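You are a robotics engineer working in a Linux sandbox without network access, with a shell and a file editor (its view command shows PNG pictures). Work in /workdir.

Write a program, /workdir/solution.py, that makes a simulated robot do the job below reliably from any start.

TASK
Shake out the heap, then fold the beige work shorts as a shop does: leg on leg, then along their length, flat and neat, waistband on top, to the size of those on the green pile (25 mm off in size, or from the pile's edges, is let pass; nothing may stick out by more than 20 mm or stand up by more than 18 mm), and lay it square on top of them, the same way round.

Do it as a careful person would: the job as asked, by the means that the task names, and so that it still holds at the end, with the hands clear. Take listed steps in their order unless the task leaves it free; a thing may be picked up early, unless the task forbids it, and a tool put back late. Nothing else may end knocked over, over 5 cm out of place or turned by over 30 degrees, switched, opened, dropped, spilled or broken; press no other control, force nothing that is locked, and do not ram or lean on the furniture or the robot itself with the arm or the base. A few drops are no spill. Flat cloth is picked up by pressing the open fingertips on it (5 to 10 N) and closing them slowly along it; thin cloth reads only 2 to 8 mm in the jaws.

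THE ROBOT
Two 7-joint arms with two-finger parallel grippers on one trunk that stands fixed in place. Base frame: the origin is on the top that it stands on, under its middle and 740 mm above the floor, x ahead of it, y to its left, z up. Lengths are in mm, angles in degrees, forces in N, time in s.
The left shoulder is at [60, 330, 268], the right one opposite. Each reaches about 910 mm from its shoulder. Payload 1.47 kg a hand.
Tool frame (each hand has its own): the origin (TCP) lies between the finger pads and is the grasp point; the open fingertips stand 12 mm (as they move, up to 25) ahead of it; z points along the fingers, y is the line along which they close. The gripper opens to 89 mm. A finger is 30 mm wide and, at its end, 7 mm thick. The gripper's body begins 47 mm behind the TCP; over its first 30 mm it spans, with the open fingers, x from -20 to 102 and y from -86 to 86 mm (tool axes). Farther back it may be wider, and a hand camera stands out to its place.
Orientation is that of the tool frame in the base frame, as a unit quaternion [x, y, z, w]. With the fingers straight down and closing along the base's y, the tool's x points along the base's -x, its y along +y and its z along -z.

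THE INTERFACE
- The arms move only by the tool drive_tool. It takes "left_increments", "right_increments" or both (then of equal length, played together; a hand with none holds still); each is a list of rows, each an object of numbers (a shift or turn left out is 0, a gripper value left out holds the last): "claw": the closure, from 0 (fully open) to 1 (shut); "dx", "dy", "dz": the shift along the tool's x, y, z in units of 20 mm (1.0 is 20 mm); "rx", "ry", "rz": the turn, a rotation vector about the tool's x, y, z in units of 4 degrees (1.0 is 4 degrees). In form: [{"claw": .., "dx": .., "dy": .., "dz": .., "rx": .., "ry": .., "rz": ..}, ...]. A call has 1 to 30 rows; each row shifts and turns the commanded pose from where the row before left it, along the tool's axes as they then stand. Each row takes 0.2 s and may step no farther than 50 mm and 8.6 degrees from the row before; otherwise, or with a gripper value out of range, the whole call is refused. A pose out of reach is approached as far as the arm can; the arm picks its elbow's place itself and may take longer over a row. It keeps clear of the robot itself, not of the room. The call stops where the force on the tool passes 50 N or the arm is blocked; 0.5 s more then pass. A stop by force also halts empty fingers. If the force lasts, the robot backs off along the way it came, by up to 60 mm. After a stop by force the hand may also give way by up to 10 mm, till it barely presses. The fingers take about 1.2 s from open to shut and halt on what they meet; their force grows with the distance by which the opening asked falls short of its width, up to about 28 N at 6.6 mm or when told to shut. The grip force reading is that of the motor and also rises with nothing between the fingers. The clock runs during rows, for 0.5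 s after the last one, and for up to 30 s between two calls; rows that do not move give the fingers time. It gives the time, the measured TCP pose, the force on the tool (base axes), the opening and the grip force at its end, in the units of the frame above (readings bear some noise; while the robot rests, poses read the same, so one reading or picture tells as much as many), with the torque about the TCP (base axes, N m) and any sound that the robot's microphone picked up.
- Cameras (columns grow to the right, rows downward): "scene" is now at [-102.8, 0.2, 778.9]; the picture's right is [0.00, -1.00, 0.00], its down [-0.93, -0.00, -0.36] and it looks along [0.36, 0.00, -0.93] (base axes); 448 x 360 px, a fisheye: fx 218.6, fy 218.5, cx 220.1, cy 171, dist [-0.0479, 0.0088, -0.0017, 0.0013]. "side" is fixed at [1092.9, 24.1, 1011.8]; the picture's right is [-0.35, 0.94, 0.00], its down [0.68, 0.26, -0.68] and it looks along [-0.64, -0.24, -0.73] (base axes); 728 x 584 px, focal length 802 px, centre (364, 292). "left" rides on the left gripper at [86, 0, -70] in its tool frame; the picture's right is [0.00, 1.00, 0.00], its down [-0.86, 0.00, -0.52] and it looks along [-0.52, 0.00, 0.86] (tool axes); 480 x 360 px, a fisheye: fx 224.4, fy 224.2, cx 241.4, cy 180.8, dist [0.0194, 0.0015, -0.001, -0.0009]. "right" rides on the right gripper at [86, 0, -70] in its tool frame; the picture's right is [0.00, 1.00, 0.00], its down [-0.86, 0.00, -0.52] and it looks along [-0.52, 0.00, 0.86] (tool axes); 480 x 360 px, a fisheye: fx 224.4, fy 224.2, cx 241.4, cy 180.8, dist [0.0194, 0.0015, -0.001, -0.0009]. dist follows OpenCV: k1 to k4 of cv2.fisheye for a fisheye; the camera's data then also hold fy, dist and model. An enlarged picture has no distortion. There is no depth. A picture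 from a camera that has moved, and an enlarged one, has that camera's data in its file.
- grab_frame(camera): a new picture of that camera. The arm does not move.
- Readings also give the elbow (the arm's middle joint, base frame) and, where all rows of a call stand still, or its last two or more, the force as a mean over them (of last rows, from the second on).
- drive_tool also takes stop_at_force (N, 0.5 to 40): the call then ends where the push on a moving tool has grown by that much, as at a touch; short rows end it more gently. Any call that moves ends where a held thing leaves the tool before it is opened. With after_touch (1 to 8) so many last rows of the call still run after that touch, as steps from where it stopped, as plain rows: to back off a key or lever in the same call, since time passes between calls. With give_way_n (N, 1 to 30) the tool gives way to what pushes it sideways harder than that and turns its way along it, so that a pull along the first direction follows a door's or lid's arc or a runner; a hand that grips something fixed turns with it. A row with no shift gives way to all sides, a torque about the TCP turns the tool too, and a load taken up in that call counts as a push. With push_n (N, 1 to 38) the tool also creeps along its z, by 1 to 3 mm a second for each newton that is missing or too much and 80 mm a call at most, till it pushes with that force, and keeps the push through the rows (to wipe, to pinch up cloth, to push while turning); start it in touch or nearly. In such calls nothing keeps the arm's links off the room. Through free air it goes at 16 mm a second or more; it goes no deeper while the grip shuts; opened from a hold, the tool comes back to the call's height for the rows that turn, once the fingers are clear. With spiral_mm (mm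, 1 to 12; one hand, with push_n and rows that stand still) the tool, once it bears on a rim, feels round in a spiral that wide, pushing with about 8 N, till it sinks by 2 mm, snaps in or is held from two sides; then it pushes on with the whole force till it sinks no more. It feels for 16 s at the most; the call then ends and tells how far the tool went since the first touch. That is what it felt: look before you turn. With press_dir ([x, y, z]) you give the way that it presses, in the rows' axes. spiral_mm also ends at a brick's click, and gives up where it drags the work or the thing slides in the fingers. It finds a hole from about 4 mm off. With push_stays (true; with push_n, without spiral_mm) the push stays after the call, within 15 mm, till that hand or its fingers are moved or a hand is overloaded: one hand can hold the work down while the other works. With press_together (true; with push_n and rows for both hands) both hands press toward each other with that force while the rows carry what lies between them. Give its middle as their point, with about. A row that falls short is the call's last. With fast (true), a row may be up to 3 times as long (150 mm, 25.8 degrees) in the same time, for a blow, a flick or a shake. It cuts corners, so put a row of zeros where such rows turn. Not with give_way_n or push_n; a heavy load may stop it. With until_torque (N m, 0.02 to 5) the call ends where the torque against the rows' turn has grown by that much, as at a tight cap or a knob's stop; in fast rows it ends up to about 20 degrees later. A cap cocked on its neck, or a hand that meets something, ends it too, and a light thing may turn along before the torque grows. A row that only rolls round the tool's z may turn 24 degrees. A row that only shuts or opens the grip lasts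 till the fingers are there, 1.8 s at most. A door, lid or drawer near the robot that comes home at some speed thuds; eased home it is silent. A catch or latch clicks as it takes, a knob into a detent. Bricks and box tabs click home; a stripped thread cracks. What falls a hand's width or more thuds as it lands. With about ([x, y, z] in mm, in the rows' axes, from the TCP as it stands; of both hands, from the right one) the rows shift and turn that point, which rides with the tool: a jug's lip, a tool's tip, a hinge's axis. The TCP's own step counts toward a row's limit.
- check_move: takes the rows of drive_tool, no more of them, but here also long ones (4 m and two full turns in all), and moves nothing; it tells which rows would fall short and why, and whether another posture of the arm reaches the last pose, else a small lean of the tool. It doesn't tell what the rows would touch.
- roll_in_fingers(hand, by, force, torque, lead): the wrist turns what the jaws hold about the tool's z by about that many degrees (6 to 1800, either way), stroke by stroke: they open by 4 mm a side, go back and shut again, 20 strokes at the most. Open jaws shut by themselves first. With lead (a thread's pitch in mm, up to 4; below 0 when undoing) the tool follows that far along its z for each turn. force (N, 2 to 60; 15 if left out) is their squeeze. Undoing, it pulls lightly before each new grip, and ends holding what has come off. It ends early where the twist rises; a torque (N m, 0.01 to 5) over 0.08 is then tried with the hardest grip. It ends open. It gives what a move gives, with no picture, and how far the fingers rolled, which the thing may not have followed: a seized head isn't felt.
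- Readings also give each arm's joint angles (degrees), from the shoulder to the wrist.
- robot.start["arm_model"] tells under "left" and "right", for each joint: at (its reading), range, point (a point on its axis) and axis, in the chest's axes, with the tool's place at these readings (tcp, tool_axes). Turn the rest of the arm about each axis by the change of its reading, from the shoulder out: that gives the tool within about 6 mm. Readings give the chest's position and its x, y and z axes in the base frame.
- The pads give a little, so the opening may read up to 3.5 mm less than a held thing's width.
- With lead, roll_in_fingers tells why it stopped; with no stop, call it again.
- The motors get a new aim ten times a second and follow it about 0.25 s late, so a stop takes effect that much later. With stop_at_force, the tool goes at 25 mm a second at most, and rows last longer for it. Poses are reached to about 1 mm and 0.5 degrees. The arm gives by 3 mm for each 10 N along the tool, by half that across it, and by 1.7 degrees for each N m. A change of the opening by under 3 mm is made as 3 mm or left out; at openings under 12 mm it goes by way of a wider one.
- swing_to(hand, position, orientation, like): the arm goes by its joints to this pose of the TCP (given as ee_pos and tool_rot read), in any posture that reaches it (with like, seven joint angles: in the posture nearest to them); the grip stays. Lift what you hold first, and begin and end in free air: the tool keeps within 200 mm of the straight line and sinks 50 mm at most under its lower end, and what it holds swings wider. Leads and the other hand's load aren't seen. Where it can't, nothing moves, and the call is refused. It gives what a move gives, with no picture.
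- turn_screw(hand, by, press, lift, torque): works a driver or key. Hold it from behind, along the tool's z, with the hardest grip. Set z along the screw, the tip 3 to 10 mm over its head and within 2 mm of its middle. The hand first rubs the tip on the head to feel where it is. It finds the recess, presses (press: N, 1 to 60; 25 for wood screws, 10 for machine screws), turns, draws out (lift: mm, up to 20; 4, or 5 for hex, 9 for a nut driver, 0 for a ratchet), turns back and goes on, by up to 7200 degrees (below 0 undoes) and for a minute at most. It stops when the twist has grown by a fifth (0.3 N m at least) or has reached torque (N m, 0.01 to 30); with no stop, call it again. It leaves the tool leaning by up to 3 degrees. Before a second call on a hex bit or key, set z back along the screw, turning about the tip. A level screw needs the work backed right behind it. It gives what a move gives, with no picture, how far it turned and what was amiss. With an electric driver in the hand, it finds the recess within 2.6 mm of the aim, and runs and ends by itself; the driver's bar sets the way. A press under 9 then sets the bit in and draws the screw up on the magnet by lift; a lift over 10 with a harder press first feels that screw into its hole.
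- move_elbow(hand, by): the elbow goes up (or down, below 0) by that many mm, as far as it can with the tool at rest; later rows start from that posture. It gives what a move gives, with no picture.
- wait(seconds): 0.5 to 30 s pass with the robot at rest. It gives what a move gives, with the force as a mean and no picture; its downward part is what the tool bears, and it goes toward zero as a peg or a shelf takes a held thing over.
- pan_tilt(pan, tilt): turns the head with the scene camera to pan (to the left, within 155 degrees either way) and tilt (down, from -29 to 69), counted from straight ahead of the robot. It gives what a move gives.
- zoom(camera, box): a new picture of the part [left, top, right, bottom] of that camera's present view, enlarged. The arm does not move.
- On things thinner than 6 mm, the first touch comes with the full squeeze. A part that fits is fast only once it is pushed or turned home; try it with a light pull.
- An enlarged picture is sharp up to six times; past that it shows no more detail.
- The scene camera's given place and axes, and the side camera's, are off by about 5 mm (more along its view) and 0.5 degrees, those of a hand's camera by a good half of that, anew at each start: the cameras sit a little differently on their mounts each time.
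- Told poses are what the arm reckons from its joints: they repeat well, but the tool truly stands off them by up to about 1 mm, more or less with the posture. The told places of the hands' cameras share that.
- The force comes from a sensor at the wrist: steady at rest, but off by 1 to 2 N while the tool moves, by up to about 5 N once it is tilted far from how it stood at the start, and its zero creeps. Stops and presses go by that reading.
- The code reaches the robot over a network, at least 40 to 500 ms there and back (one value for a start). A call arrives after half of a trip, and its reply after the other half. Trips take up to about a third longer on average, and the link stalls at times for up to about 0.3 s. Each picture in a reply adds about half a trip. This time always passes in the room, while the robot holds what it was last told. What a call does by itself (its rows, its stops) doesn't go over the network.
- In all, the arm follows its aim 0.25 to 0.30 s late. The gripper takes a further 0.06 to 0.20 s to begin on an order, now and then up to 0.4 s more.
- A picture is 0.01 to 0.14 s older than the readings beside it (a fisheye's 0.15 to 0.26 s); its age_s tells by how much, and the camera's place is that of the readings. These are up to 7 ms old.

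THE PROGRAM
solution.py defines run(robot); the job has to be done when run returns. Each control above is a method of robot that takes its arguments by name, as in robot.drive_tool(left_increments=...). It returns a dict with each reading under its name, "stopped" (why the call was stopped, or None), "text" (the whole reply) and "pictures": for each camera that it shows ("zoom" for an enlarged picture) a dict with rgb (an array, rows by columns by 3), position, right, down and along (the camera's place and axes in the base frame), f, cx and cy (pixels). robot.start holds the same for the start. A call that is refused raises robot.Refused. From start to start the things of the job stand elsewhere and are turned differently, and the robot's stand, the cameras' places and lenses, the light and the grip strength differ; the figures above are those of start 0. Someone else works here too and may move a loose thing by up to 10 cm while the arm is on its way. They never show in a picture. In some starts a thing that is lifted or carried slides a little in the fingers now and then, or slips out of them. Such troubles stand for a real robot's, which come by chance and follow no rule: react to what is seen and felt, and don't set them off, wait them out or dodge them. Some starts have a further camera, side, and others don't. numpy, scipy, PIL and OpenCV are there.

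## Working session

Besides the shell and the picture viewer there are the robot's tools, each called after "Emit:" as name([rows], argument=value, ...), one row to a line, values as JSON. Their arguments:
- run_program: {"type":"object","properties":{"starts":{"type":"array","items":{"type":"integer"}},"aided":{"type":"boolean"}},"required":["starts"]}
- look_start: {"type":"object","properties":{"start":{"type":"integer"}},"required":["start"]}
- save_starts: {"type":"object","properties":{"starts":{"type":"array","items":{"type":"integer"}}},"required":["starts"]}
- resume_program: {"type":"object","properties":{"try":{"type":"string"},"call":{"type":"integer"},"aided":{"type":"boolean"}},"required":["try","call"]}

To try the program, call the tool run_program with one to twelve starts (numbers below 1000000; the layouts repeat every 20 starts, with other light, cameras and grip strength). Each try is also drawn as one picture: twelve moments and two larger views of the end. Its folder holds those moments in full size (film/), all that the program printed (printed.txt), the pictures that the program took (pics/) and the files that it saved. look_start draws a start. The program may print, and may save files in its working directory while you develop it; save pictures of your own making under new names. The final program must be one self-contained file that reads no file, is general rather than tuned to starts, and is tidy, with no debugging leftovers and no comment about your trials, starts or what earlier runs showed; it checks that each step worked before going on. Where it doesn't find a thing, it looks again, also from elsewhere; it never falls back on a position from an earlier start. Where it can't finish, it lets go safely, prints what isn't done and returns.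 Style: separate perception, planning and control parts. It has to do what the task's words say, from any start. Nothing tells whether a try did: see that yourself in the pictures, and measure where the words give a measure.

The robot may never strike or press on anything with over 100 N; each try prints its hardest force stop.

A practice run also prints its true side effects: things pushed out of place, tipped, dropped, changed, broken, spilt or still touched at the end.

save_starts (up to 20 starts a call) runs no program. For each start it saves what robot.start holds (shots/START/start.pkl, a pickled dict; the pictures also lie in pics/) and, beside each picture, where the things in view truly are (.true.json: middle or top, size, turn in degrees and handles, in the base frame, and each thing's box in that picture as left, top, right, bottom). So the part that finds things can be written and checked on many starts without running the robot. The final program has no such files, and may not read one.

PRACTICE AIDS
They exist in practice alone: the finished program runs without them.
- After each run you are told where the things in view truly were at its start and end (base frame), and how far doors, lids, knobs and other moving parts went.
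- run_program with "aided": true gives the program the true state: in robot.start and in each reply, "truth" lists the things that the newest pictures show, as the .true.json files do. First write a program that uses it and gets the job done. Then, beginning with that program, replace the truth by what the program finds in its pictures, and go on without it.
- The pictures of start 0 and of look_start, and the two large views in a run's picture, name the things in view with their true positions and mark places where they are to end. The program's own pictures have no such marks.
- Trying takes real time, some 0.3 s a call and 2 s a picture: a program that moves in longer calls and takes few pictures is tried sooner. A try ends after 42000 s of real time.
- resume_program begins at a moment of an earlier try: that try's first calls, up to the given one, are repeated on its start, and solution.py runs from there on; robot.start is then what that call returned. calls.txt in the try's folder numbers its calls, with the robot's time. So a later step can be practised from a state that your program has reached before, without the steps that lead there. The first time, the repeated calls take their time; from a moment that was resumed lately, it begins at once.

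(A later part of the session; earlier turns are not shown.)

View /workdir/tmp/m.png

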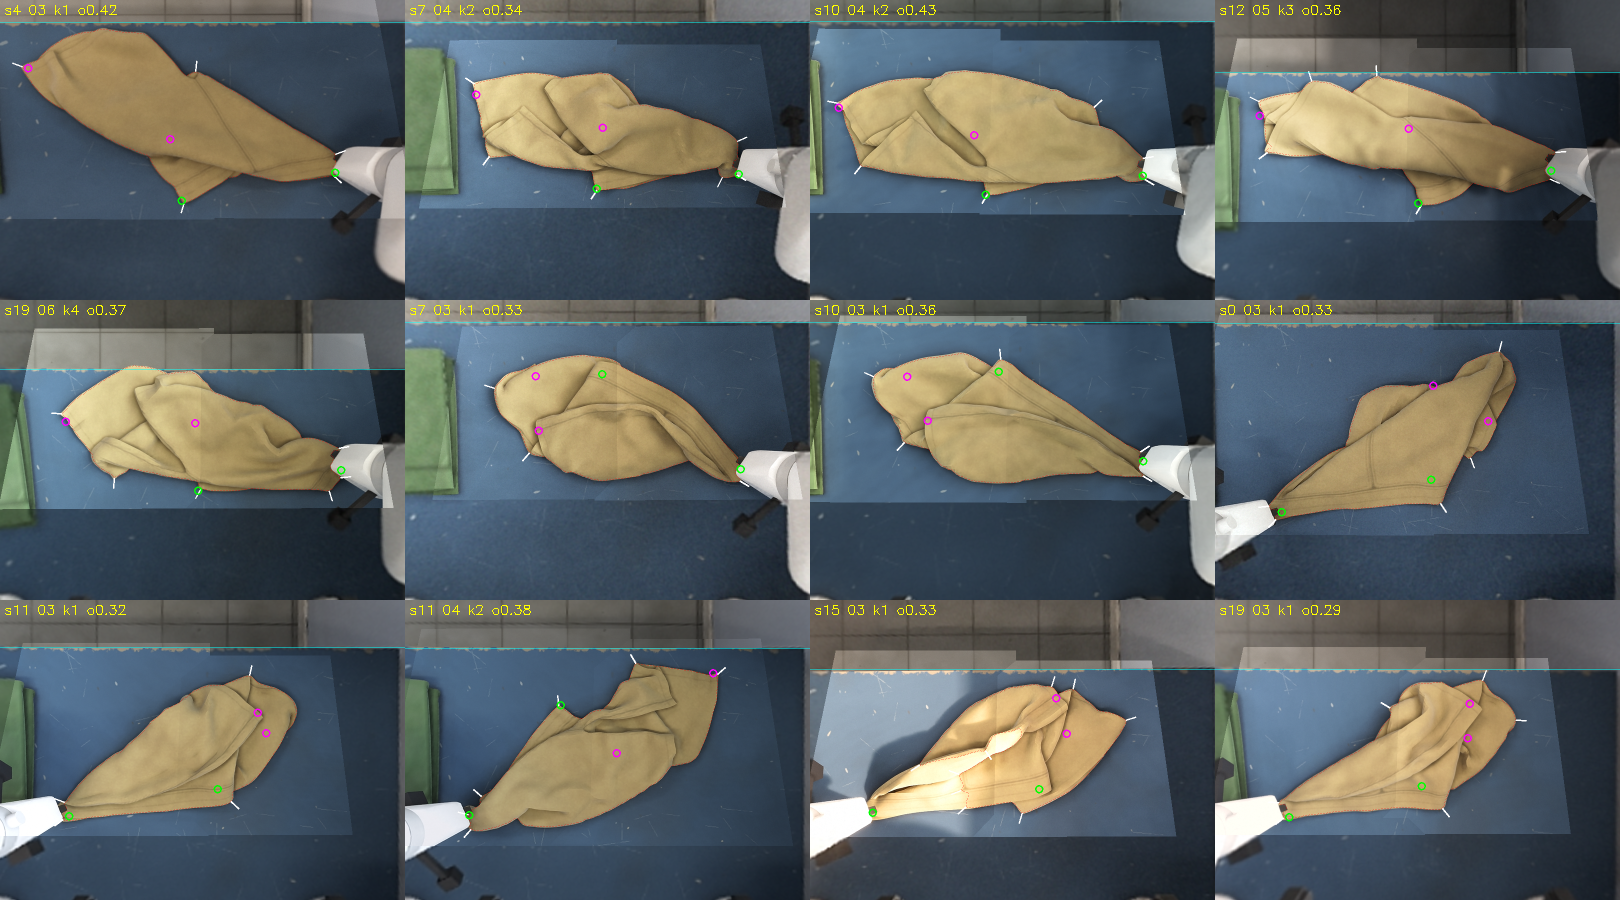

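View /workdir/runs/020_start10/film.png

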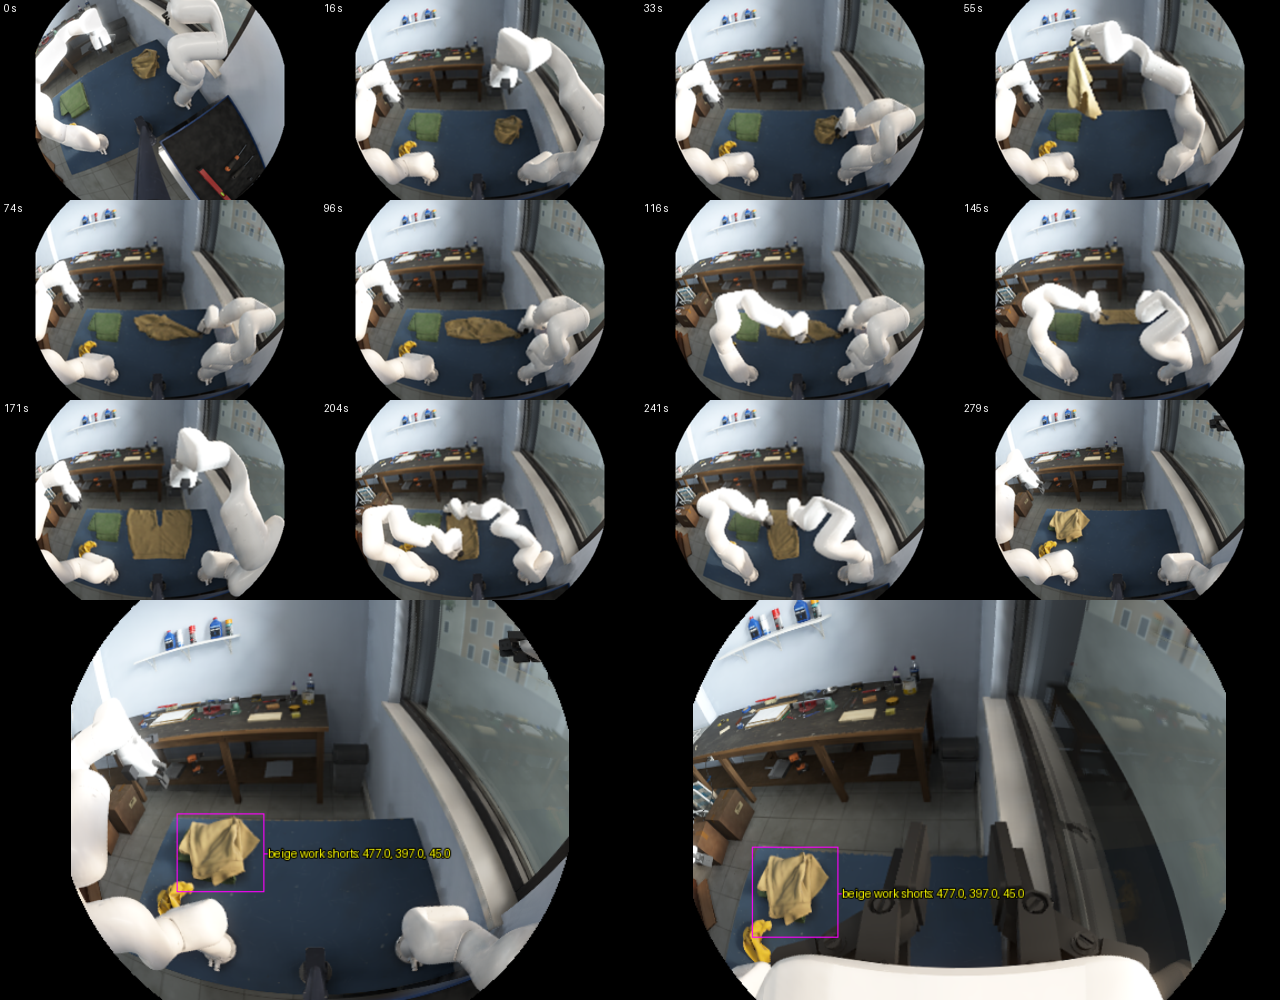

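```bash
cd /workdir; ls; ls runs | tail -30; wc -l dev/*.py; cat dev/a_head.py
```

```text
dev
pics
runs
shots
solution.py
start0
tmp
016_start0
016_start1
016_start10
016_start11
016_start12
016_start15
016_start19
016_start2
016_start4
016_start5
016_start7
016_start8
017_start0
017_start1
017_start10
017_start11
017_start12
017_start15
017_start19
017_start2
017_start4
017_start5
017_start7
017_start8
018_start0
018_start4
018_start5
018_start8
019_start4
020_start10
  199 dev/a_head.py
  145 dev/b_see.py
   69 dev/base0.py
   84 dev/base1.py
  153 dev/c_arms.py
   15 dev/cam.py
  140 dev/ctl.py
  302 dev/d_job.py
   57 dev/kin.py
   52 dev/mock.py
   13 dev/mont.py
   46 dev/see1.py
    7 dev/t_guard.py
   12 dev/t_kin.py
   30 dev/v.py
   22 dev/x_cal.py
   41 dev/x_exp.py
   21 dev/x_f1.py
   21 dev/z_debug.py
 1429 total
import cv2
import numpy as np
from scipy import ndimage as ndi
from scipy.spatial.distance import cdist
from scipy.spatial.transform import Rotation as Rot

HANDS = ('left', 'right')
BASE = {'left': np.array([60., 330.]), 'right': np.array([60., -330.])}
WALL_Y = -480.
HAND_OUTLINE = np.array([[0, 86, -60], [0, -86, -60], [115, 25, -70], [115, -25, -70]])
RADII = (50, 8)
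SWIVELS = {'left': range(-32, 33, 8), 'right': range(-8, 57, 8), 'stretched': range(-32, 33, 8)}
SEEDS = {'left': [11, -25, 0, 115, 0, 90, 0], 'right': [-60, -40, 55, 110, 32, 96, 0], 'stretched': [30, 15, 0, 80, 0, 90, 0]}


def other(hand):
    return HANDS[hand == 'left']


def unit(v):
    v = np.asarray(v, float)
    return v / (np.linalg.norm(v, axis=-1, keepdims=True) + 1e-9)


def heading(deg):
    return np.array([np.cos(np.radians(deg)), np.sin(np.radians(deg))])


def bearing(v):
    return np.degrees(np.arctan2(v[1], v[0]))


def left_of(v):
    return np.stack([-v[..., 1], v[..., 0]], -1)


def near_angle(angle, to, period=360.):
    return to + (angle - to + period / 2) % period - period / 2


def pose(xy, z, yaw, lean=(0., 0.)):
    """A hand pose. yaw: where its camera side faces; lean: where the fingers point, in degrees off the plumb line."""
    return np.array([xy[0], xy[1], z, yaw, lean[0], lean[1]], float)


def reach(hand, xy, z, yaw, lean=(0., 0.)):
    """That pose, with the fingers leaning to or from the shoulder as much as the arm needs to get there."""
    out = np.asarray(xy, float) - BASE[hand]
    given = np.dot(lean, unit(out))
    extra = np.array(sorted(np.arange(-45., 91 - given), key=abs))
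    sin, cos = np.sin(np.radians(given + extra)), np.cos(np.radians(given + extra))
    wrist = np.hypot(np.linalg.norm(out) - 247 * sin - 76 * cos, z - 268 + 247 * cos - 76 * sin)
    strain = np.maximum(0, np.maximum(wrist - 612, 200 - wrist))
    yaw = np.clip(yaw, bearing(out) - 150, bearing(out) + 150)
    return pose(xy, z, yaw, lean + extra[np.argmin(strain)] * unit(out))


def rotation(p):
    upright = Rot.from_euler('ZY', [p[3] + 180, 180], degrees=True)
    return Rot.from_rotvec([p[5], -p[4], 0], degrees=True) * upright


def pose_of(position, quaternion, yaw_near):
    turn = Rot.from_quat(quaternion)
    finger = turn.apply([0, 0, 1])
    lean = unit(finger[:2]) * np.degrees(np.arccos(np.clip(-finger[2], -1, 1)))
    side = (Rot.from_rotvec([-lean[1], lean[0], 0], degrees=True) * turn).apply([1, 0, 0])
    return pose(position, position[2], near_angle(bearing(side), yaw_near), lean)


def sample(ways, step, turn):
    """Cuts the hands' waypoints into equally many short steps."""
    paths = {hand: [] for hand in ways}
    for i in range(1, len(next(iter(ways.values())))):
        legs = {hand: way[i] - way[i - 1] for hand, way in ways.items()}
        n = max(max(np.linalg.norm(d[:3]) / step, (abs(d[3]) + np.linalg.norm(d[4:])) / turn) for d in legs.values())
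        n = max(1, int(np.ceil(n)))
        for hand, d in legs.items():
            paths[hand] += [ways[hand][i - 1] + d * k / n for k in range(1, n + 1)]
    return paths


def gap(body, other_body):
    """How far (about mm) two arms are apart."""
    return min(cdist(own, theirs).min() - own_radius - their_radius
               for own, own_radius in zip(body, RADII) for theirs, their_radius in zip(other_body, RADII))


class Chain:
    """One arm's kinematics, to foresee where its elbow goes along a path."""

    def __init__(self, hand, start):
        model, chest = start['arm_model'][hand], np.array(start['chest position'])
        self.hand = hand
        self.points, self.axes = np.array(model['point']) + chest, unit(model['axis'])
        self.zero, self.range = np.array(model['at']), np.array(model['range'])
        self.tcp, self.tool = np.array(model['tcp']) + chest, np.array(model['tool_axes']).T

    def forward(self, q):
        turns = Rot.from_rotvec(self.axes * np.radians(q - self.zero)[:, None]).as_matrix()
        frame, shift, points, axes = np.eye(3), np.zeros(3), [], []
        for point, axis, turn in zip(self.points, self.axes, turns):
            points.append(frame @ point + shift)
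            axes.append(frame @ axis)
            shift, frame = shift + frame @ (point - turn @ point), frame @ turn
        return frame @ self.tcp + shift, frame @ self.tool, np.array(points), np.array(axes)

    def yaw_guess(self, q):
        """The hand's yaw, counted on past half a turn as the last joint is."""
        tcp, tool, _, _ = self.forward(np.r_[q[:6], 0])
        untwisted = pose_of(tcp, Rot.from_matrix(tool).as_quat(), bearing(tcp[:2] - BASE[self.hand]))
        return untwisted[3] + (q[6] if self.hand == 'left' else -q[6])

    def solve(self, q, target, rounds=3, swivel=None):
        """Least joint motion to the target, if asked with the elbow swung that far left. Gives the joints and the miss."""
        goal = rotation(target).as_matrix()
        for _ in range(rounds):
            tcp, tool, points, axes = self.forward(q)
            error = np.r_[(target[:3] - tcp) / 300, Rot.from_matrix(goal @ tool.T).as_rotvec()]
            jac = np.vstack([np.cross(axes, tcp - points).T / 300, axes.T])
            if swivel is not None:
                line = unit(points[5] - points[1])
                left = unit(np.cross([0, 0, 1], line))
                normal = heading(-swivel) @ [left, np.cross(line, left)]
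                error = np.r_[error, normal @ (points[1] - points[3]) / 600]
                jac = np.vstack([jac, np.r_[np.cross(axes[:3], points[3] - points[:3]) @ normal / 600, np.zeros(4)]])
            step = np.degrees(jac.T @ np.linalg.solve(jac @ jac.T + 1e-4 * np.eye(len(jac)), error))
            q = np.clip(q + step * min(1, 20 / (np.abs(step).max() + 1e-9)), *self.range.T)
        return q, 300 * np.linalg.norm(error[:6])

    def body(self, q):
        """Points along the arm's links, from the elbow's housing on, and round its hand."""
        tcp, tool, points, axes = self.forward(q)
        elbow, wrist = points[3], points[5]
        links = [np.linspace(elbow - 70 * axes[3], points[4], 5), np.linspace(elbow, points[4], 5), points[6],
                 np.linspace(points[1], elbow, 4), np.linspace(wrist, tcp - 110 * tool[:, 2], 3)]
        return np.vstack(links), tcp + HAND_OUTLINE @ tool.T

    def room(self, q):
        """How far (about mm) this posture is from the wall, the head's pole and the joints' ends."""
        links, hand = self.body(q)
        ends = np.minimum(q - self.range[:, 0], self.range[:, 1] - q).min()
        return min(links[:, 1].min() - 45 - WALL_Y, np.hypot(links[:11, 0], links[:11, 1]).min() - 70,
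                   hand[:, 1].min() - WALL_Y - 10, links[5, 2] - 200, 8 * (ends - 3), 5 * (q[3] - 25), 5 * (q[5] - 5))

    def follow(self, q, path):
        """The postures that the arm will take along the path, and the least room among them."""
        postures, least = [q], self.room(q)
        for target in path:
            q, miss = self.solve(q, target)
            postures.append(q)
            least = min(least, self.room(q), 100 - 20 * miss)
        return postures, least

    def postures(self, target, seed):
        """Elbow-up postures that reach the target, with the elbow at different places."""
        q = np.array(SEEDS[seed], float)
        tcp, tool, _, _ = self.forward(q)
        first = pose_of(tcp, Rot.from_matrix(tool).as_quat(), 0)
        twist = np.clip(first[3] - target[3], -170, 170)
        q[6] += twist if self.hand == 'right' else -twist
        first[3] -= twist
        swivels = SWIVELS[seed]
        for between in np.linspace(first, target, 12):
            q, _ = self.solve(q, between, 3, np.median(swivels) if seed == 'right' else None)
        return [self.solve(self.solve(q, target, 10, swivel)[0], target)[0] for swivel in swivels]

    def best_posture(self, ways, now=None, stretched=False, other_body=None):
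        """The posture to begin these waypoints in, and the least room along them."""
        path = sample({self.hand: np.array([ways[0], *ways])}, 60, 15)[self.hand]
        options = []
        for q in self.postures(ways[0], 'stretched' if stretched else self.hand):
            room, effort = self.follow(q, path)[1], 0
            if other_body is not None:
                room = min(room, gap(self.body(q), other_body) - 20)
            if now is not None:
                room = min(room, min(self.room(k) for k in np.linspace(now, q, 8)[1:]) + 25)
                effort = np.abs(q - now)[:3].max()
            options.append((min(room, 60) - .05 * abs(q[4]) - .08 * effort, room, q))
        _, room, q = max(options, key=lambda option: option[0])
        return q, room


def best_pair(chains, ways, stretched):
    """The postures for both arms to begin their waypoints in, so that they keep clear of each other too."""
    paths = sample({hand: np.array(way) for hand, way in ways.items()}, 70, 20)
    options = {hand: [] for hand in HANDS}
    for hand, chain in chains.items():
        for q in chain.postures(ways[hand][0], 'stretched' if hand in stretched else hand):
            postures, room = chain.follow(q, paths[hand])
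            options[hand].append((q, room, [chain.body(k) for k in postures]))
    pairs = []
    for left, left_room, left_bodies in options['left']:
        for right, right_room, right_bodies in options['right']:
            rooms = np.minimum([left_room, right_room, min(map(gap, left_bodies, right_bodies)) - 35], 70)
            pairs.append((rooms.min() + .2 * rooms.sum() - .05 * abs(left[4]), {'left': left, 'right': right}, rooms))
    best = max(pairs, key=lambda pair: pair[0])
    log('pair_room', best[2], best[1])
    return best[1]
```

```bash
cd /workdir; cat dev/b_see.py dev/c_arms.py
```

```text
# ---------------------------------------------------------------- perception

ORIGIN = np.array([40., -500.])
GRID = np.stack(np.meshgrid(np.arange(760.), np.arange(1260.), indexing='ij'), -1) + ORIGIN
TINTS = {'table': (-.25, .22), 'beige': (.17, -.39), 'green': (-.18, -.3), 'grey': (0, -.02), 'yellow': (.2, -1.5),
         'wood': (.55, -.45)}


def camera_axes(picture):
    return np.array([picture['right'], picture['down'], picture['along']])


def project(picture, xy, z):
    points = np.concatenate([xy, np.full_like(xy[..., :1], z)], -1)
    q = (points - picture['position']) @ camera_axes(picture).T
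    if picture.get('model') == 'fisheye':
        radius = np.hypot(q[..., 0], q[..., 1]) + 1e-9
        angle = np.arctan2(radius, q[..., 2])
        scale = angle * np.polyval([*picture['dist'][::-1], 1], angle ** 2) / radius
    else:
        scale = 1 / np.maximum(q[..., 2], 1e-3)
    return np.stack([picture['cx'] + picture['f'] * scale * q[..., 0],
                     picture['cy'] + picture.get('fy', picture['f']) * scale * q[..., 1]], -1)


def plan_view(pictures, z):
    """The pictures laid on the level z, 1 mm a pixel; later ones cover earlier ones."""
    view = np.zeros((*GRID.shape[:2], 3), np.float32)
    best = np.full(GRID.shape[:2], -1.)
    for i, picture in enumerate(pictures):
        uv = project(picture, GRID, z).astype(np.float32)
        rows, columns = picture['rgb'].shape[:2]
        inside = np.minimum(np.minimum(uv[..., 0], columns - 1 - uv[..., 0]), np.minimum(uv[..., 1], rows - 1 - uv[..., 1]))
        rank = np.where(inside > 1, inside + 1000 * (i > 0), -1)
        warped = cv2.remap(picture['rgb'], uv[..., 0], uv[..., 1], cv2.INTER_CUBIC)
        view[rank > best] = warped[rank > best]
        best = np.maximum(best, rank)
    return view


def at(image, xy):
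    """The image's values at these places of the table."""
    index = np.moveaxis(np.asarray(xy) - ORIGIN, -1, 0)
    return ndi.map_coordinates(np.asarray(image, np.float32), index, order=1, mode='nearest')


def sort_colours(view):
    """A mask for each tint, after taking out the colour cast by the blue table."""
    light = np.log(cv2.GaussianBlur(view, (0, 0), 1.2) + 4)
    tint = light[..., [0, 2]] - light[..., 1:2]
    lit = view.max(-1) > 22
    blue = lit & (tint[..., 1] - tint[..., 0] > .25)
    if blue.sum() > 5000:
        tint -= np.clip(np.median(tint[blue], 0) - TINTS['table'], -.15, .15) * .7
    weight = np.array([1.5, 1], np.float32)
    nearest = np.argmin([np.linalg.norm((tint - np.float32(t)) * weight, axis=-1) for t in TINTS.values()], 0)
    return {name: lit & (nearest == i) for i, name in enumerate(TINTS)}


def disc(radius):
    return cv2.getStructuringElement(cv2.MORPH_ELLIPSE, (2 * radius + 1,) * 2)


def largest(mask, within=True):
    mask = cv2.morphologyEx(mask.astype(np.uint8), cv2.MORPH_OPEN, disc(3))
    mask = cv2.morphologyEx(mask, cv2.MORPH_CLOSE, disc(2))
    labels, count = ndi.label(mask)
    if count == 0:
        return mask > 0
    sizes = ndi.sum(mask & within, labels, np.arange(1, count + 1))
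    return ndi.binary_fill_holes(labels == 1 + np.argmax(sizes))


def far_edge(table):
    """How far ahead the table's top ends."""
    band = (GRID[0, :, 1] > -440) & (GRID[0, :, 1] < 400)
    share = table[:, band].mean(1)
    return GRID[np.flatnonzero(ndi.minimum_filter1d(share, 5) > .1).max(initial=0), 0, 0] + 3


def outline(mask):
    """The mask's rim in steps of 1 mm, counter-clockwise."""
    rim = max(cv2.findContours(mask.astype(np.uint8), cv2.RETR_EXTERNAL, cv2.CHAIN_APPROX_NONE)[0], key=len)
    rim = ndi.gaussian_filter1d(rim[:, 0, ::-1] + ORIGIN, 2, axis=0, mode='wrap')
    if np.sum(rim[:, 0] * np.roll(rim[:, 1], -1) - rim[:, 1] * np.roll(rim[:, 0], -1)) < 0:
        rim = rim[::-1]
    rim = np.vstack([rim, rim[:1]])
    along = np.r_[0, np.cumsum(np.linalg.norm(np.diff(rim, axis=0), axis=1))]
    return np.stack([np.interp(np.arange(along[-1]), along, rim[:, k]) for k in (0, 1)], -1)


class Spot:
    """A place on the outline, and the way from it into the cloth."""

    def __init__(self, tip, inward):
        self.tip, self.inward = tip, inward


class Corner(Spot):
    def __init__(self, rim, index):
        near, far = ([rim[(index + sense * np.arange(*span)) % len(rim)] for sense in (1, -1)] for span in ((5, 17), (6, 32)))
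        self.edges = [unit(arm[-4:].mean(0) - arm[:4].mean(0)) for arm in near]
        self.angle = np.degrees(np.arccos(np.clip(self.edges[0] @ self.edges[1], -1, 1)))
        inward = unit(unit(far[0].mean(0) - rim[index]) + unit(far[1].mean(0) - rim[index]))
        super().__init__(rim[index] - 2 * inward, inward)
        self.waist, self.band = 0., left_of(inward)

    def examine(self, picture):
        """Finds out from an enlargement whether the waistband ends here, and on which side it runs."""
        light = np.log(picture['rgb'].mean(-1, dtype=np.float32) + 8)
        strengths = [self.stitching(picture, light, edge, sense) for edge, sense in zip(self.edges, (1, -1))]
        self.waist = max(strengths)
        self.band = left_of(self.inward) * (-1 if strengths[0] > strengths[1] else 1)

    def stitching(self, picture, light, edge, sense):
        """Over how many mm the waistband's double line of stitches runs beside this edge."""
        along, across = np.meshgrid(np.arange(-6., 44), np.arange(24., 52, .5), indexing='ij')
        best = 0
        for skew in range(-24, 25, 4):
            way = heading(bearing(edge) + skew)
            uv = project(picture, self.tip + along[..., None] * way + across[..., None] * sense * left_of(way), 5)
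            strip = ndi.gaussian_filter(ndi.map_coordinates(light, [uv[..., 1], uv[..., 0]], order=1), (3, 1))
            for half in (4, 5, 6):
                outer, first, middle, second, inner = (strip[:, 12 + k * half:44 + k * half] for k in range(-2, 3))
                depth = np.minimum(np.minimum(outer, middle) - first, np.minimum(inner, middle) - second)
                depth = ndi.maximum_filter1d(depth, 3, axis=1)
                best = max(best, np.clip((depth - .004) / .02, 0, 1).sum(0).max())
        return best


def corners(rim):
    ahead, behind = unit(np.roll(rim, -18, 0) - rim), unit(rim - np.roll(rim, 18, 0))
    bend = np.degrees(np.arctan2(np.sum(left_of(behind) * ahead, 1), np.sum(ahead * behind, 1)))
    peaks = (bend > 35) & (bend == ndi.maximum_filter1d(bend, 41, mode='wrap'))
    return [Corner(rim, i) for i in np.flatnonzero(peaks)]


def box_round(picture, middle, radius):
    """The box in the picture that holds this much of the table round a place."""
    uv = project(picture, middle + radius * np.array([[1., 1], [1, -1], [-1, 1], [-1, -1]]), 5)
    rows, columns = picture['rgb'].shape[:2]
    low = np.clip(uv.min(0), 0, [columns - 30, rows - 30])
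    return np.r_[low, np.clip(uv.max(0), low + 30, [columns, rows])].round().astype(int).tolist()


# ---------------------------------------------------------------- control

class Setback(Exception):
    """A step did not go as it should."""


class Refusal(Setback):
    """The robot would not begin a step."""


class Arms:
    def __init__(self, robot):
        self.robot, self.state = robot, robot.start
        self.chains = {hand: Chain(hand, robot.start) for hand in HANDS}
        self.holding, self.stretched = set(), set()

    def read(self, hand, name):
        return np.array(self.state[f'{hand}_{name}'], float)

    def pose(self, hand, yaw_near=None):
        if yaw_near is None:
            yaw_near = self.chains[hand].yaw_guess(self.read(hand, 'joint angles'))
        return pose_of(self.read(hand, 'ee_pos'), self.read(hand, 'tool_rot'), yaw_near)

    def call(self, name, **arguments):
        try:
            self.state = getattr(self.robot, name)(**arguments)
        except self.robot.Refused as refusal:
            raise Refusal(f'{name} was refused: {refusal}')
        return self.state['stopped']

    def check_hold(self):
        for hand in self.holding:
            if self.read(hand, 'width') < 1:
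                raise Setback(f'the {hand} hand has lost the shorts')

    def rows(self, hand, path, claw):
        place, turn, rows = self.read(hand, 'ee_pos'), Rot.from_quat(self.read(hand, 'tool_rot')), []
        for target in path:
            shift = turn.inv().apply(target[:3] - place) / 20
            spin = (turn.inv() * rotation(target)).as_rotvec(degrees=True) / 4
            rows.append(dict(zip(('dx', 'dy', 'dz', 'rx', 'ry', 'rz'), map(float, (*shift, *spin)))))
            place, turn = target[:3], rotation(target)
        if claw is not None:
            rows[0]['claw'] = float(claw)
        return rows

    def move(self, goals, step=45., turn=8., opening=None, **options):
        """Straight legs through each hand's waypoints, played together. True if a touch that was asked for ended it."""
        paths = sample({hand: np.vstack([self.pose(hand), ways]) for hand, ways in goals.items()}, step, turn)
        claw = None if opening is None else 1 - opening / 89
        for first in range(0, len(next(iter(paths.values()))), 30):
            parts = {hand: path[first:first + 30] for hand, path in paths.items()}
            for hand, part in parts.items():
                self.make_room(hand, part)
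            rows = {f'{hand}_increments': self.rows(hand, part, claw) for hand, part in parts.items()}
            stopped = self.call('drive_tool', **rows, **options)
            self.check_hold()
            if stopped and 'stop_at_force' in options and 'as was asked' in stopped:
                return True
            if stopped:
                raise Setback(stopped)
            for hand, part in parts.items():
                if np.linalg.norm(part[-1][:3] - self.read(hand, 'ee_pos')) > 15:
                    raise Setback(f'the {hand} arm fell short')
        return False

    def make_room(self, hand, path):
        """Takes another posture first if the present one would run into something along this path."""
        chain, joints = self.chains[hand], self.read(hand, 'joint angles')
        room = chain.follow(joints, sample({hand: np.array([self.pose(hand), *path])}, 45, 10)[hand])[1]
        if room < min(15, chain.room(joints) - 5):
            ways = [self.pose(hand), *path]
            better = self.foresee(hand, ways)[1]
            log('make_room', hand, room, better)
            if max(room, better) < -10:
                raise Setback(f'the {hand} arm has no room for its move')
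            if better > room + 10:
                self.swing(hand, ways)

    def foresee(self, hand, ways, others_joints=None):
        """The posture to begin these waypoints in and the least room along them, with the other arm at rest."""
        if others_joints is None:
            others_joints = self.read(other(hand), 'joint angles')
        body = self.chains[other(hand)].body(others_joints)
        return self.chains[hand].best_posture(ways, self.read(hand, 'joint angles'), hand in self.stretched, body)

    def swing(self, hand, ways, joints=None):
        if joints is None:
            joints, _ = self.foresee(hand, ways)
        stopped = self.call('swing_to', hand=hand, position=ways[0][:3].tolist(),
                            orientation=rotation(ways[0]).as_quat().tolist(), like=joints.tolist())
        if stopped:
            raise Setback(stopped)
        self.check_hold()

    def begin(self, hand, ways, joints=None):
        """Goes through free air to the first waypoint, in the posture that suits all of them."""
        try:
            self.swing(hand, ways, joints)
        except Refusal:
            log('refused', hand, ways[0])
            middle = (self.pose(hand) + ways[0]) / 2
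            out = middle[:2] - BASE[hand]
            self.swing(hand, [reach(hand, BASE[hand] + unit(out) * max(np.linalg.norm(out), 430), 380, middle[3])])
            try:
                self.swing(hand, ways, joints)
            except Refusal:
                self.move({hand: ways[:1]})

    def begin_both(self, ways):
        postures = best_pair(self.chains, ways, self.stretched)
        for hand in HANDS[::-1]:
            self.begin(hand, ways[hand], postures[hand])

    def jaws(self, openings):
        self.call('drive_tool', **{f'{hand}_increments': [{'claw': float(1 - mm / 89)}] for hand, mm in openings.items()})

    def pinch(self, spots, opening, inwards=None, sweep=0., force=7):
        """Presses the open fingertips on the cloth at these poses and closes them along it."""
        self.move({hand: [spot] for hand, spot in spots.items()}, opening=opening)
        rows = {}
        for hand, spot in spots.items():
            rows[hand] = [{'claw': 1 - opening / 89}] * 4
            if sweep:
                shift = sweep * np.sign(inwards[hand] @ rotation(spot).apply([0, 1, 0])[:2]) / 80
                rows[hand] += [{'claw': float(1 - mm / 89), 'dy': float(shift)} for mm in np.linspace(opening, 12, 5)[1:]]
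            rows[hand] += [{'claw': 1.}]
        self.call('drive_tool', push_n=force, **{f'{hand}_increments': rows[hand] for hand in spots})
        self.move({hand: [self.pose(hand) + [0, 0, 8, 0, 0, 0]] for hand in spots})
        self.holding |= set(spots)
        self.tighten()

    def tighten(self):
        """Jaws that have halted before their full squeeze are eased and shut again."""
        for _ in range(3):
            self.check_hold()
            weak = [hand for hand in self.holding if self.read(hand, 'grasp_force') < 14]
            if not weak:
                return
            self.jaws({hand: self.read(hand, 'width') + 3 for hand in weak})
            self.jaws({hand: 0 for hand in weak})

    def release(self, hands=HANDS, opening=30):
        self.holding -= set(hands)
        self.jaws({hand: opening for hand in hands})

    def rise(self, hands=HANDS, z=220):
        low = {hand: self.pose(hand) for hand in hands if self.pose(hand)[2] < z - 10}
        if low:
            self.move({hand: [reach(hand, p[:2], z, p[3], p[4:])] for hand, p in low.items()})
```

```bash
cd /workdir; cat dev/d_job.py
```

```text
# ---------------------------------------------------------------- planning

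PARK = {'left': pose((330, 470), 400, 0), 'right': pose((250, -335), 850, 0, (70, 0))}
LOOKOUT = pose((335, -100), 500, 0, (15, 0))
SIDE = {'left': 1, 'right': -1}
OPENING, INSET, TOUCH_Z, HOVER_Z = 32., 11., 40., 180.
PILE_TOP = 32.
CAMERA = (86, 0, -70)


class Scene:
    """The shorts on the table, as one look from above shows them."""

    def __init__(self, pictures):
        self.view = plan_view(pictures, 5)
        self.colours = sort_colours(self.view)
        self.edge = far_edge(self.colours['table'])
        self.cloth = largest(self.colours['beige'], (GRID[..., 0] < self.edge - 10) & (GRID[..., 1] < 400))
        self.points = GRID[self.cloth]
        if len(self.points) < 10000:
            raise Setback('the shorts are not in sight')
        self.rim = outline(self.cloth)
        self.corners = corners(self.rim)


class Frame:
    """Axes on the table: along the shorts from the waist to the hems, and across them to the left."""

    def __init__(self, origin, angle):
        self.origin, self.angle = origin, angle
        self.axes = np.array([heading(angle), heading(angle + 90)])

    def local(self, xy):
        return (xy - self.origin) @ self.axes.T

    def place(self, along, across):
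        return self.origin + np.array([along, across]) @ self.axes


def square_to_right_edge(rim, most_x=np.inf):
    """The frame of folded shorts: at their near end, on their straight right edge."""
    rim = rim[rim[:, 0] < most_x]
    counts = []
    for angle in np.arange(-30, 30.1, .5):
        across = rim @ heading(angle + 90)
        counts.append((np.clip(1 - (across - np.percentile(across, 3)) / 6, 0, 1).sum(), angle))
    angle = max(counts)[1]
    local = Frame(np.zeros(2), angle).local(rim)
    right = np.percentile(local[:, 1], 8)
    near = np.percentile(local[(local[:, 1] > right + 25) & (local[:, 1] < right + 150), 0], 20)
    return Frame(Frame(np.zeros(2), angle).place(near, right), angle)


class Pile:
    def __init__(self, pictures):
        self.view = plan_view(pictures, PILE_TOP)
        green = largest(sort_colours(self.view)['green'])
        if green.sum() < 30000:
            raise Setback('the green pile is not in sight')
        self.points, self.rim = GRID[green], outline(green)
        self.frame = square_to_right_edge(self.rim)
        local = self.frame.local(self.rim)
        self.length, self.width = np.percentile(local[:, 0], 90), np.percentile(local[:, 1], 98)


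def mirror_frame(scene, left, right):
    """The frame on the middle of the waist about which the outline is most alike, and how far its halves differ."""
    rim = scene.rim[scene.rim[:, 0] < scene.edge - 15][::3]
    gap = ndi.distance_transform_edt(scene.cloth) + ndi.distance_transform_edt(~scene.cloth)
    options = []
    for turn in np.arange(-6, 6.1, .5):
        angle = bearing(left - right) - 90 + turn
        for shift in range(-12, 13, 2):
            frame = Frame((left + right) / 2 + shift * heading(angle + 90), angle)
            mirrored = frame.origin + (frame.local(rim) * [1, -1]) @ frame.axes
            misses = at(gap, mirrored[mirrored[:, 0] < scene.edge - 15])
            options.append((misses.mean(), np.percentile(misses, 95), frame))
    _, miss, frame = min(options, key=lambda option: option[0])
    return frame, miss


def edge_point(scene, frame, along, side):
    """Where the outline's left (1) or right (-1) edge is, so far from the waist, and the way into the cloth."""
    local = frame.local(scene.rim)
    ends = [side * (side * local[np.abs(local[:, 0] - s) < 2, 1]).max() for s in (along - 15, along, along + 15)]
    edge = unit(frame.place(along + 15, ends[2]) - frame.place(along - 15, ends[0]))
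    return Spot(frame.place(along, ends[1]), -side * left_of(edge))


def tiles(picture, points, size=430):
    """Boxes in the picture whose enlargements cover these places of the table."""
    low, high = points.min(0) - 25, points.max(0) + 25
    cuts = [np.linspace(a, b, 1 + int(np.ceil((b - a) / size))) for a, b in zip(low, high)]
    rows, columns = picture['rgb'].shape[:2]
    for xs in zip(cuts[0], cuts[0][1:]):
        for ys in zip(cuts[1], cuts[1][1:]):
            uv = project(picture, np.array([[x, y] for x in xs for y in ys]), 5)
            box = np.clip([uv.min(0) - 3, uv.max(0) + 3], 0, [columns, rows])
            if (box[1] - box[0]).min() > 20:
                yield box.ravel().round().astype(int).tolist()


def natural_yaw(hand, xy):
    return bearing(np.asarray(xy) - BASE[hand])


class Grip:
    """A hand's pinch of a spot on the outline, with the jaws closing along the way into the cloth."""

    def __init__(self, hand, spot, flipped=False, inset=INSET):
        self.hand, self.spot, self.xy = hand, spot, spot.tip + inset * spot.inward
        natural = natural_yaw(hand, self.xy)
        self.yaw = near_angle(bearing(spot.inward) + 90, natural, 180)
        if flipped:
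            self.yaw -= 180 * np.sign(self.yaw - natural)

    def above(self, z):
        return reach(self.hand, self.xy, z, self.yaw)

    def watching(self):
        """The pose in which the hand's camera is straight above the spot."""
        above = self.above(HOVER_Z)
        return reach(self.hand, self.spot.tip - rotation(above).apply(CAMERA)[:2], HOVER_Z, self.yaw)

    def turned(self, direction, to, xy):
        """The hand's yaw that turns this direction of the pinched cloth to that bearing, with the hand at xy."""
        return near_angle(self.yaw + to - bearing(direction), natural_yaw(self.hand, xy))


def trail_path(grip, edge, pile, twist):
    """Hanging from one hand, and from there drawn out along the table."""
    hand = grip.hand
    far, left = min(edge - 90, 520), pile.frame.origin[1]
    first, last = {'left': ((far, -270), (290, min(left - 60, 210))), 'right': ((far, left - 100), (380, -345))}[hand]
    first, last = np.array(first), np.array(last)
    yaw = grip.turned(grip.spot.inward, bearing(last - first) + twist, (420, -80))
    return [reach(hand, (420, -80), 720, yaw, (25, -25 * SIDE[hand])), reach(hand, first, 700, yaw),
            *[reach(hand, first + share * (last - first), z, yaw) for share, z in ((.3, 500), (.65, 260), (1, 45))]]


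def waist_pose(grip, x, z, middle, span):
    xy = (x, middle + SIDE[grip.hand] * span / 2)
    return reach(grip.hand, xy, z, grip.turned(grip.spot.band, -110 * SIDE[grip.hand], (400, xy[1])))


# ---------------------------------------------------------------- the job

class Job:
    def __init__(self, robot):
        self.robot, self.arms = robot, Arms(robot)
        self.grips, self.pile, self.edge = {}, None, None

    def park(self, hand):
        if hand not in self.arms.holding and np.linalg.norm(self.arms.pose(hand) - PARK[hand]) > 10:
            self.arms.rise([hand], 100)
            self.arms.begin(hand, [PARK[hand]])

    def enlarge(self, hand, box):
        return self.robot.zoom(camera=hand, box=box)['pictures']['zoom']

    def look(self, hand, where, kind):
        self.arms.rise([hand])
        self.arms.begin(hand, [where])
        self.arms.jaws({hand: 80})
        self.seen = self.robot.grab_frame(camera=hand)
        wide = self.seen['pictures'][hand]
        return kind([wide] + [self.enlarge(hand, box) for box in tiles(wide, kind([wide]).points)]), wide

    def survey(self):
        hand = 'left' if 'right' in self.arms.holding else 'right'
        self.park(other(hand))
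        scene, wide = self.look(hand, LOOKOUT, Scene)
        self.edge = self.edge or scene.edge
        held = [self.arms.pose(hand)[:2] for hand in self.arms.holding]
        scene.corners = [corner for corner in scene.corners if corner.tip[0] < self.edge - 5
                         and all(np.linalg.norm(corner.tip - xy) > 150 for xy in held)]
        for corner in scene.corners:
            corner.picture = self.enlarge(hand, box_round(wide, corner.tip + 30 * corner.inward, 65))
            corner.examine(corner.picture)
        return scene

    def find_pile(self, near):
        self.pile, _ = self.look('left', pose(near - [110, 0], 480, 0, (15, 0)), Pile)

    def confirm(self, grip):
        """Looks at the spot from straight above, and moves the grip to where the spot is now."""
        wide = self.robot.grab_frame(camera=grip.hand)['pictures'][grip.hand]
        scene = Scene([wide, self.enlarge(grip.hand, box_round(wide, grip.spot.tip, 70))])
        places = scene.rim
        if isinstance(grip.spot, Corner):
            places = np.array([[0, 0]] + [c.tip for c in scene.corners if c.inward @ grip.spot.inward > .7])
        shift = min(places - grip.spot.tip, key=np.linalg.norm)
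        log('confirm', grip.hand, grip.spot.tip, shift)
        if np.linalg.norm(shift) > 25:
            raise Setback('the shorts are not where they were')
        grip.xy = grip.xy + shift

    def take(self, grips, later=None, **options):
        ways = {grip.hand: [grip.watching(), grip.above(90), grip.above(TOUCH_Z), *(later or {}).get(grip.hand, [])] for grip in grips}
        if len(grips) == 2:
            self.arms.begin_both(ways)
        else:
            self.arms.begin(grips[0].hand, ways[grips[0].hand])
        self.arms.jaws({grip.hand: 70 for grip in grips})
        for grip in grips:
            self.confirm(grip)
        self.arms.move({grip.hand: [grip.above(90)] for grip in grips}, opening=OPENING)
        self.arms.pinch({grip.hand: grip.above(TOUCH_Z) for grip in grips}, OPENING,
                        {grip.hand: grip.spot.inward for grip in grips}, **options)
        self.grips.update({grip.hand: grip for grip in grips})

    def let_go(self, hands=HANDS, z=220):
        self.arms.release(hands)
        self.arms.rise(hands, z)
        self.arms.stretched = set()

    def best_grip(self, hands, spot):
        options = []
        for hand in hands:
            rest = None if other(hand) in self.arms.holding else self.arms.chains[other(hand)].best_posture([PARK[other(hand)]])[0]
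            for flipped in (False, True):
                grip = Grip(hand, spot, flipped)
                ways = [grip.watching(), grip.above(90), grip.above(TOUCH_Z)]
                room = self.arms.foresee(hand, ways, rest)[1]
                options.append((min(room, 40) - 3 * np.linalg.norm(ways[-1][4:]) - 5 * flipped, grip))
        return max(options, key=lambda option: option[0])

    def trail(self, grip, twist):
        hand, ways = grip.hand, trail_path(grip, self.edge, self.pile, twist)
        self.park(other(hand))
        raised = reach(hand, (self.arms.pose(hand)[:2] + ways[0][:2]) / 2, 400, self.arms.pose(hand)[3])
        self.arms.move({hand: [raised]})
        log('trail', hand, twist, ways[0])
        self.arms.begin(hand, [raised, *ways])
        self.arms.move({hand: ways[:1]})
        self.arms.move({hand: [ways[0] - [0, 0, 70, 0, 0, 0], ways[0]] * 2}, step=100, fast=True)
        self.arms.move({hand: ways[1:2]})
        self.arms.call('wait', seconds=.5)
        brief(self.robot.grab_frame(camera='scene'))
        self.arms.move({hand: ways[2:]})

    def spread(self):
        """With a waist corner in each hand: stretches the waistband, shakes, and draws the shorts onto the table."""
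        middle = min(-15, self.pile.frame.origin[1] - 305)
        waist_x = max(self.edge - 475, 60 + np.sqrt(210 ** 2 - (158 + middle) ** 2))

        def both(points, span):
            return {hand: [waist_pose(self.grips[hand], x, z, middle, span) for x, z in points] for hand in HANDS}

        span = min(280, np.linalg.norm(self.arms.pose('left')[:2] - self.arms.pose('right')[:2]))
        self.arms.move({hand: [reach(hand, self.arms.pose(hand)[:2], 200, self.arms.pose(hand)[3])] for hand in HANDS})
        self.arms.move(both([(420, 560)], span))
        self.arms.move({'left': both([(420, 560)], 500)['left']}, step=10, stop_at_force=3)
        span = self.arms.pose('left')[1] - self.arms.pose('right')[1] - 6
        log('span', span)
        self.arms.move(both([(420, 560)], span))
        self.arms.move(both([(490, 500), (410, 570)] * 2 + [(420, 560)], span), step=120, fast=True)
        path = both([(self.edge + 60, 520), (self.edge + 50, 90), (400, 60), (waist_x, 42)], span)
        for hand in HANDS:
            self.arms.begin(hand, [self.arms.pose(hand), *path[hand]])
        brief(self.robot.zoom(camera='scene', box=[90, 10, 390, 310]))
        self.arms.move(path, step=35)
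        self.let_go()

    def fold_legs(self, scene, frame, corner, **options):
        along = min(420, frame.local(np.array([scene.edge - 30, frame.origin[1] - 270]))[0])
        grips = [Grip('left', corner), Grip('right', edge_point(scene, frame, along, -1))]
        path = {}
        for grip in grips:
            s, r = frame.local(grip.xy) * [1, -1]
            way = [Frame.place(frame, s, -(r - 8 * angle / 180) * heading(angle)[0]) for angle in range(15, 181, 15)]
            heights = 36 + 100 * np.sin(np.radians(range(15, 181, 15)))
            turn = near_angle(-2 * (bearing(grip.spot.inward) - frame.angle - 90), 0)
            path[grip.hand] = [reach(grip.hand, xy, z, grip.yaw + turn * (i + 1) / 12) for i, (xy, z) in enumerate(zip(way, heights))]
        self.arms.stretched = {'right'}
        self.take(grips[::-1], path, **options)
        self.arms.move(path, step=30)
        self.let_go(z=100)

    def fold_onto_pile(self, scene, **options):
        frame, pile = square_to_right_edge(scene.rim, scene.edge - 15), self.pile
        along = pile.length - 5
        grips = [Grip(hand, edge_point(scene, frame, along, SIDE[hand])) for hand in HANDS]
        log('half', frame.origin, frame.angle, [g.spot.tip for g in grips])
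        lift, lay = {}, {}
        for grip in grips:
            across = frame.local(grip.xy)[1] - 6 * SIDE[grip.hand]
            lean, yaw = -25 * SIDE[grip.hand] * pile.frame.axes[1], pile.frame.angle
            lift[grip.hand] = [reach(grip.hand, frame.place(along - 20, across), z, grip.yaw, lean * share) for z, share in ((100, .3), (370, 1))]
            points = [(-40, 370), (-30, 320), (along - 50, 100), (along - 15, 70)]
            lay[grip.hand] = [reach(grip.hand, pile.frame.place(s, across + 4), z, yaw, lean) for s, z in points]
        self.arms.stretched = {'right'}
        self.take(grips[::-1], {hand: lift[hand] + lay[hand] for hand in HANDS}, **options)
        self.arms.move(lift, step=30)
        brief(self.robot.zoom(camera='scene', box=[90, 10, 390, 310]))
        self.arms.move({hand: lay[hand][:1] for hand in HANDS}, step=30)
        self.arms.call('wait', seconds=1)
        brief(self.robot.zoom(camera='scene', box=[40, 10, 300, 270]))
        self.arms.move({hand: lay[hand][1:] for hand in HANDS}, step=25)
        self.let_go()
```

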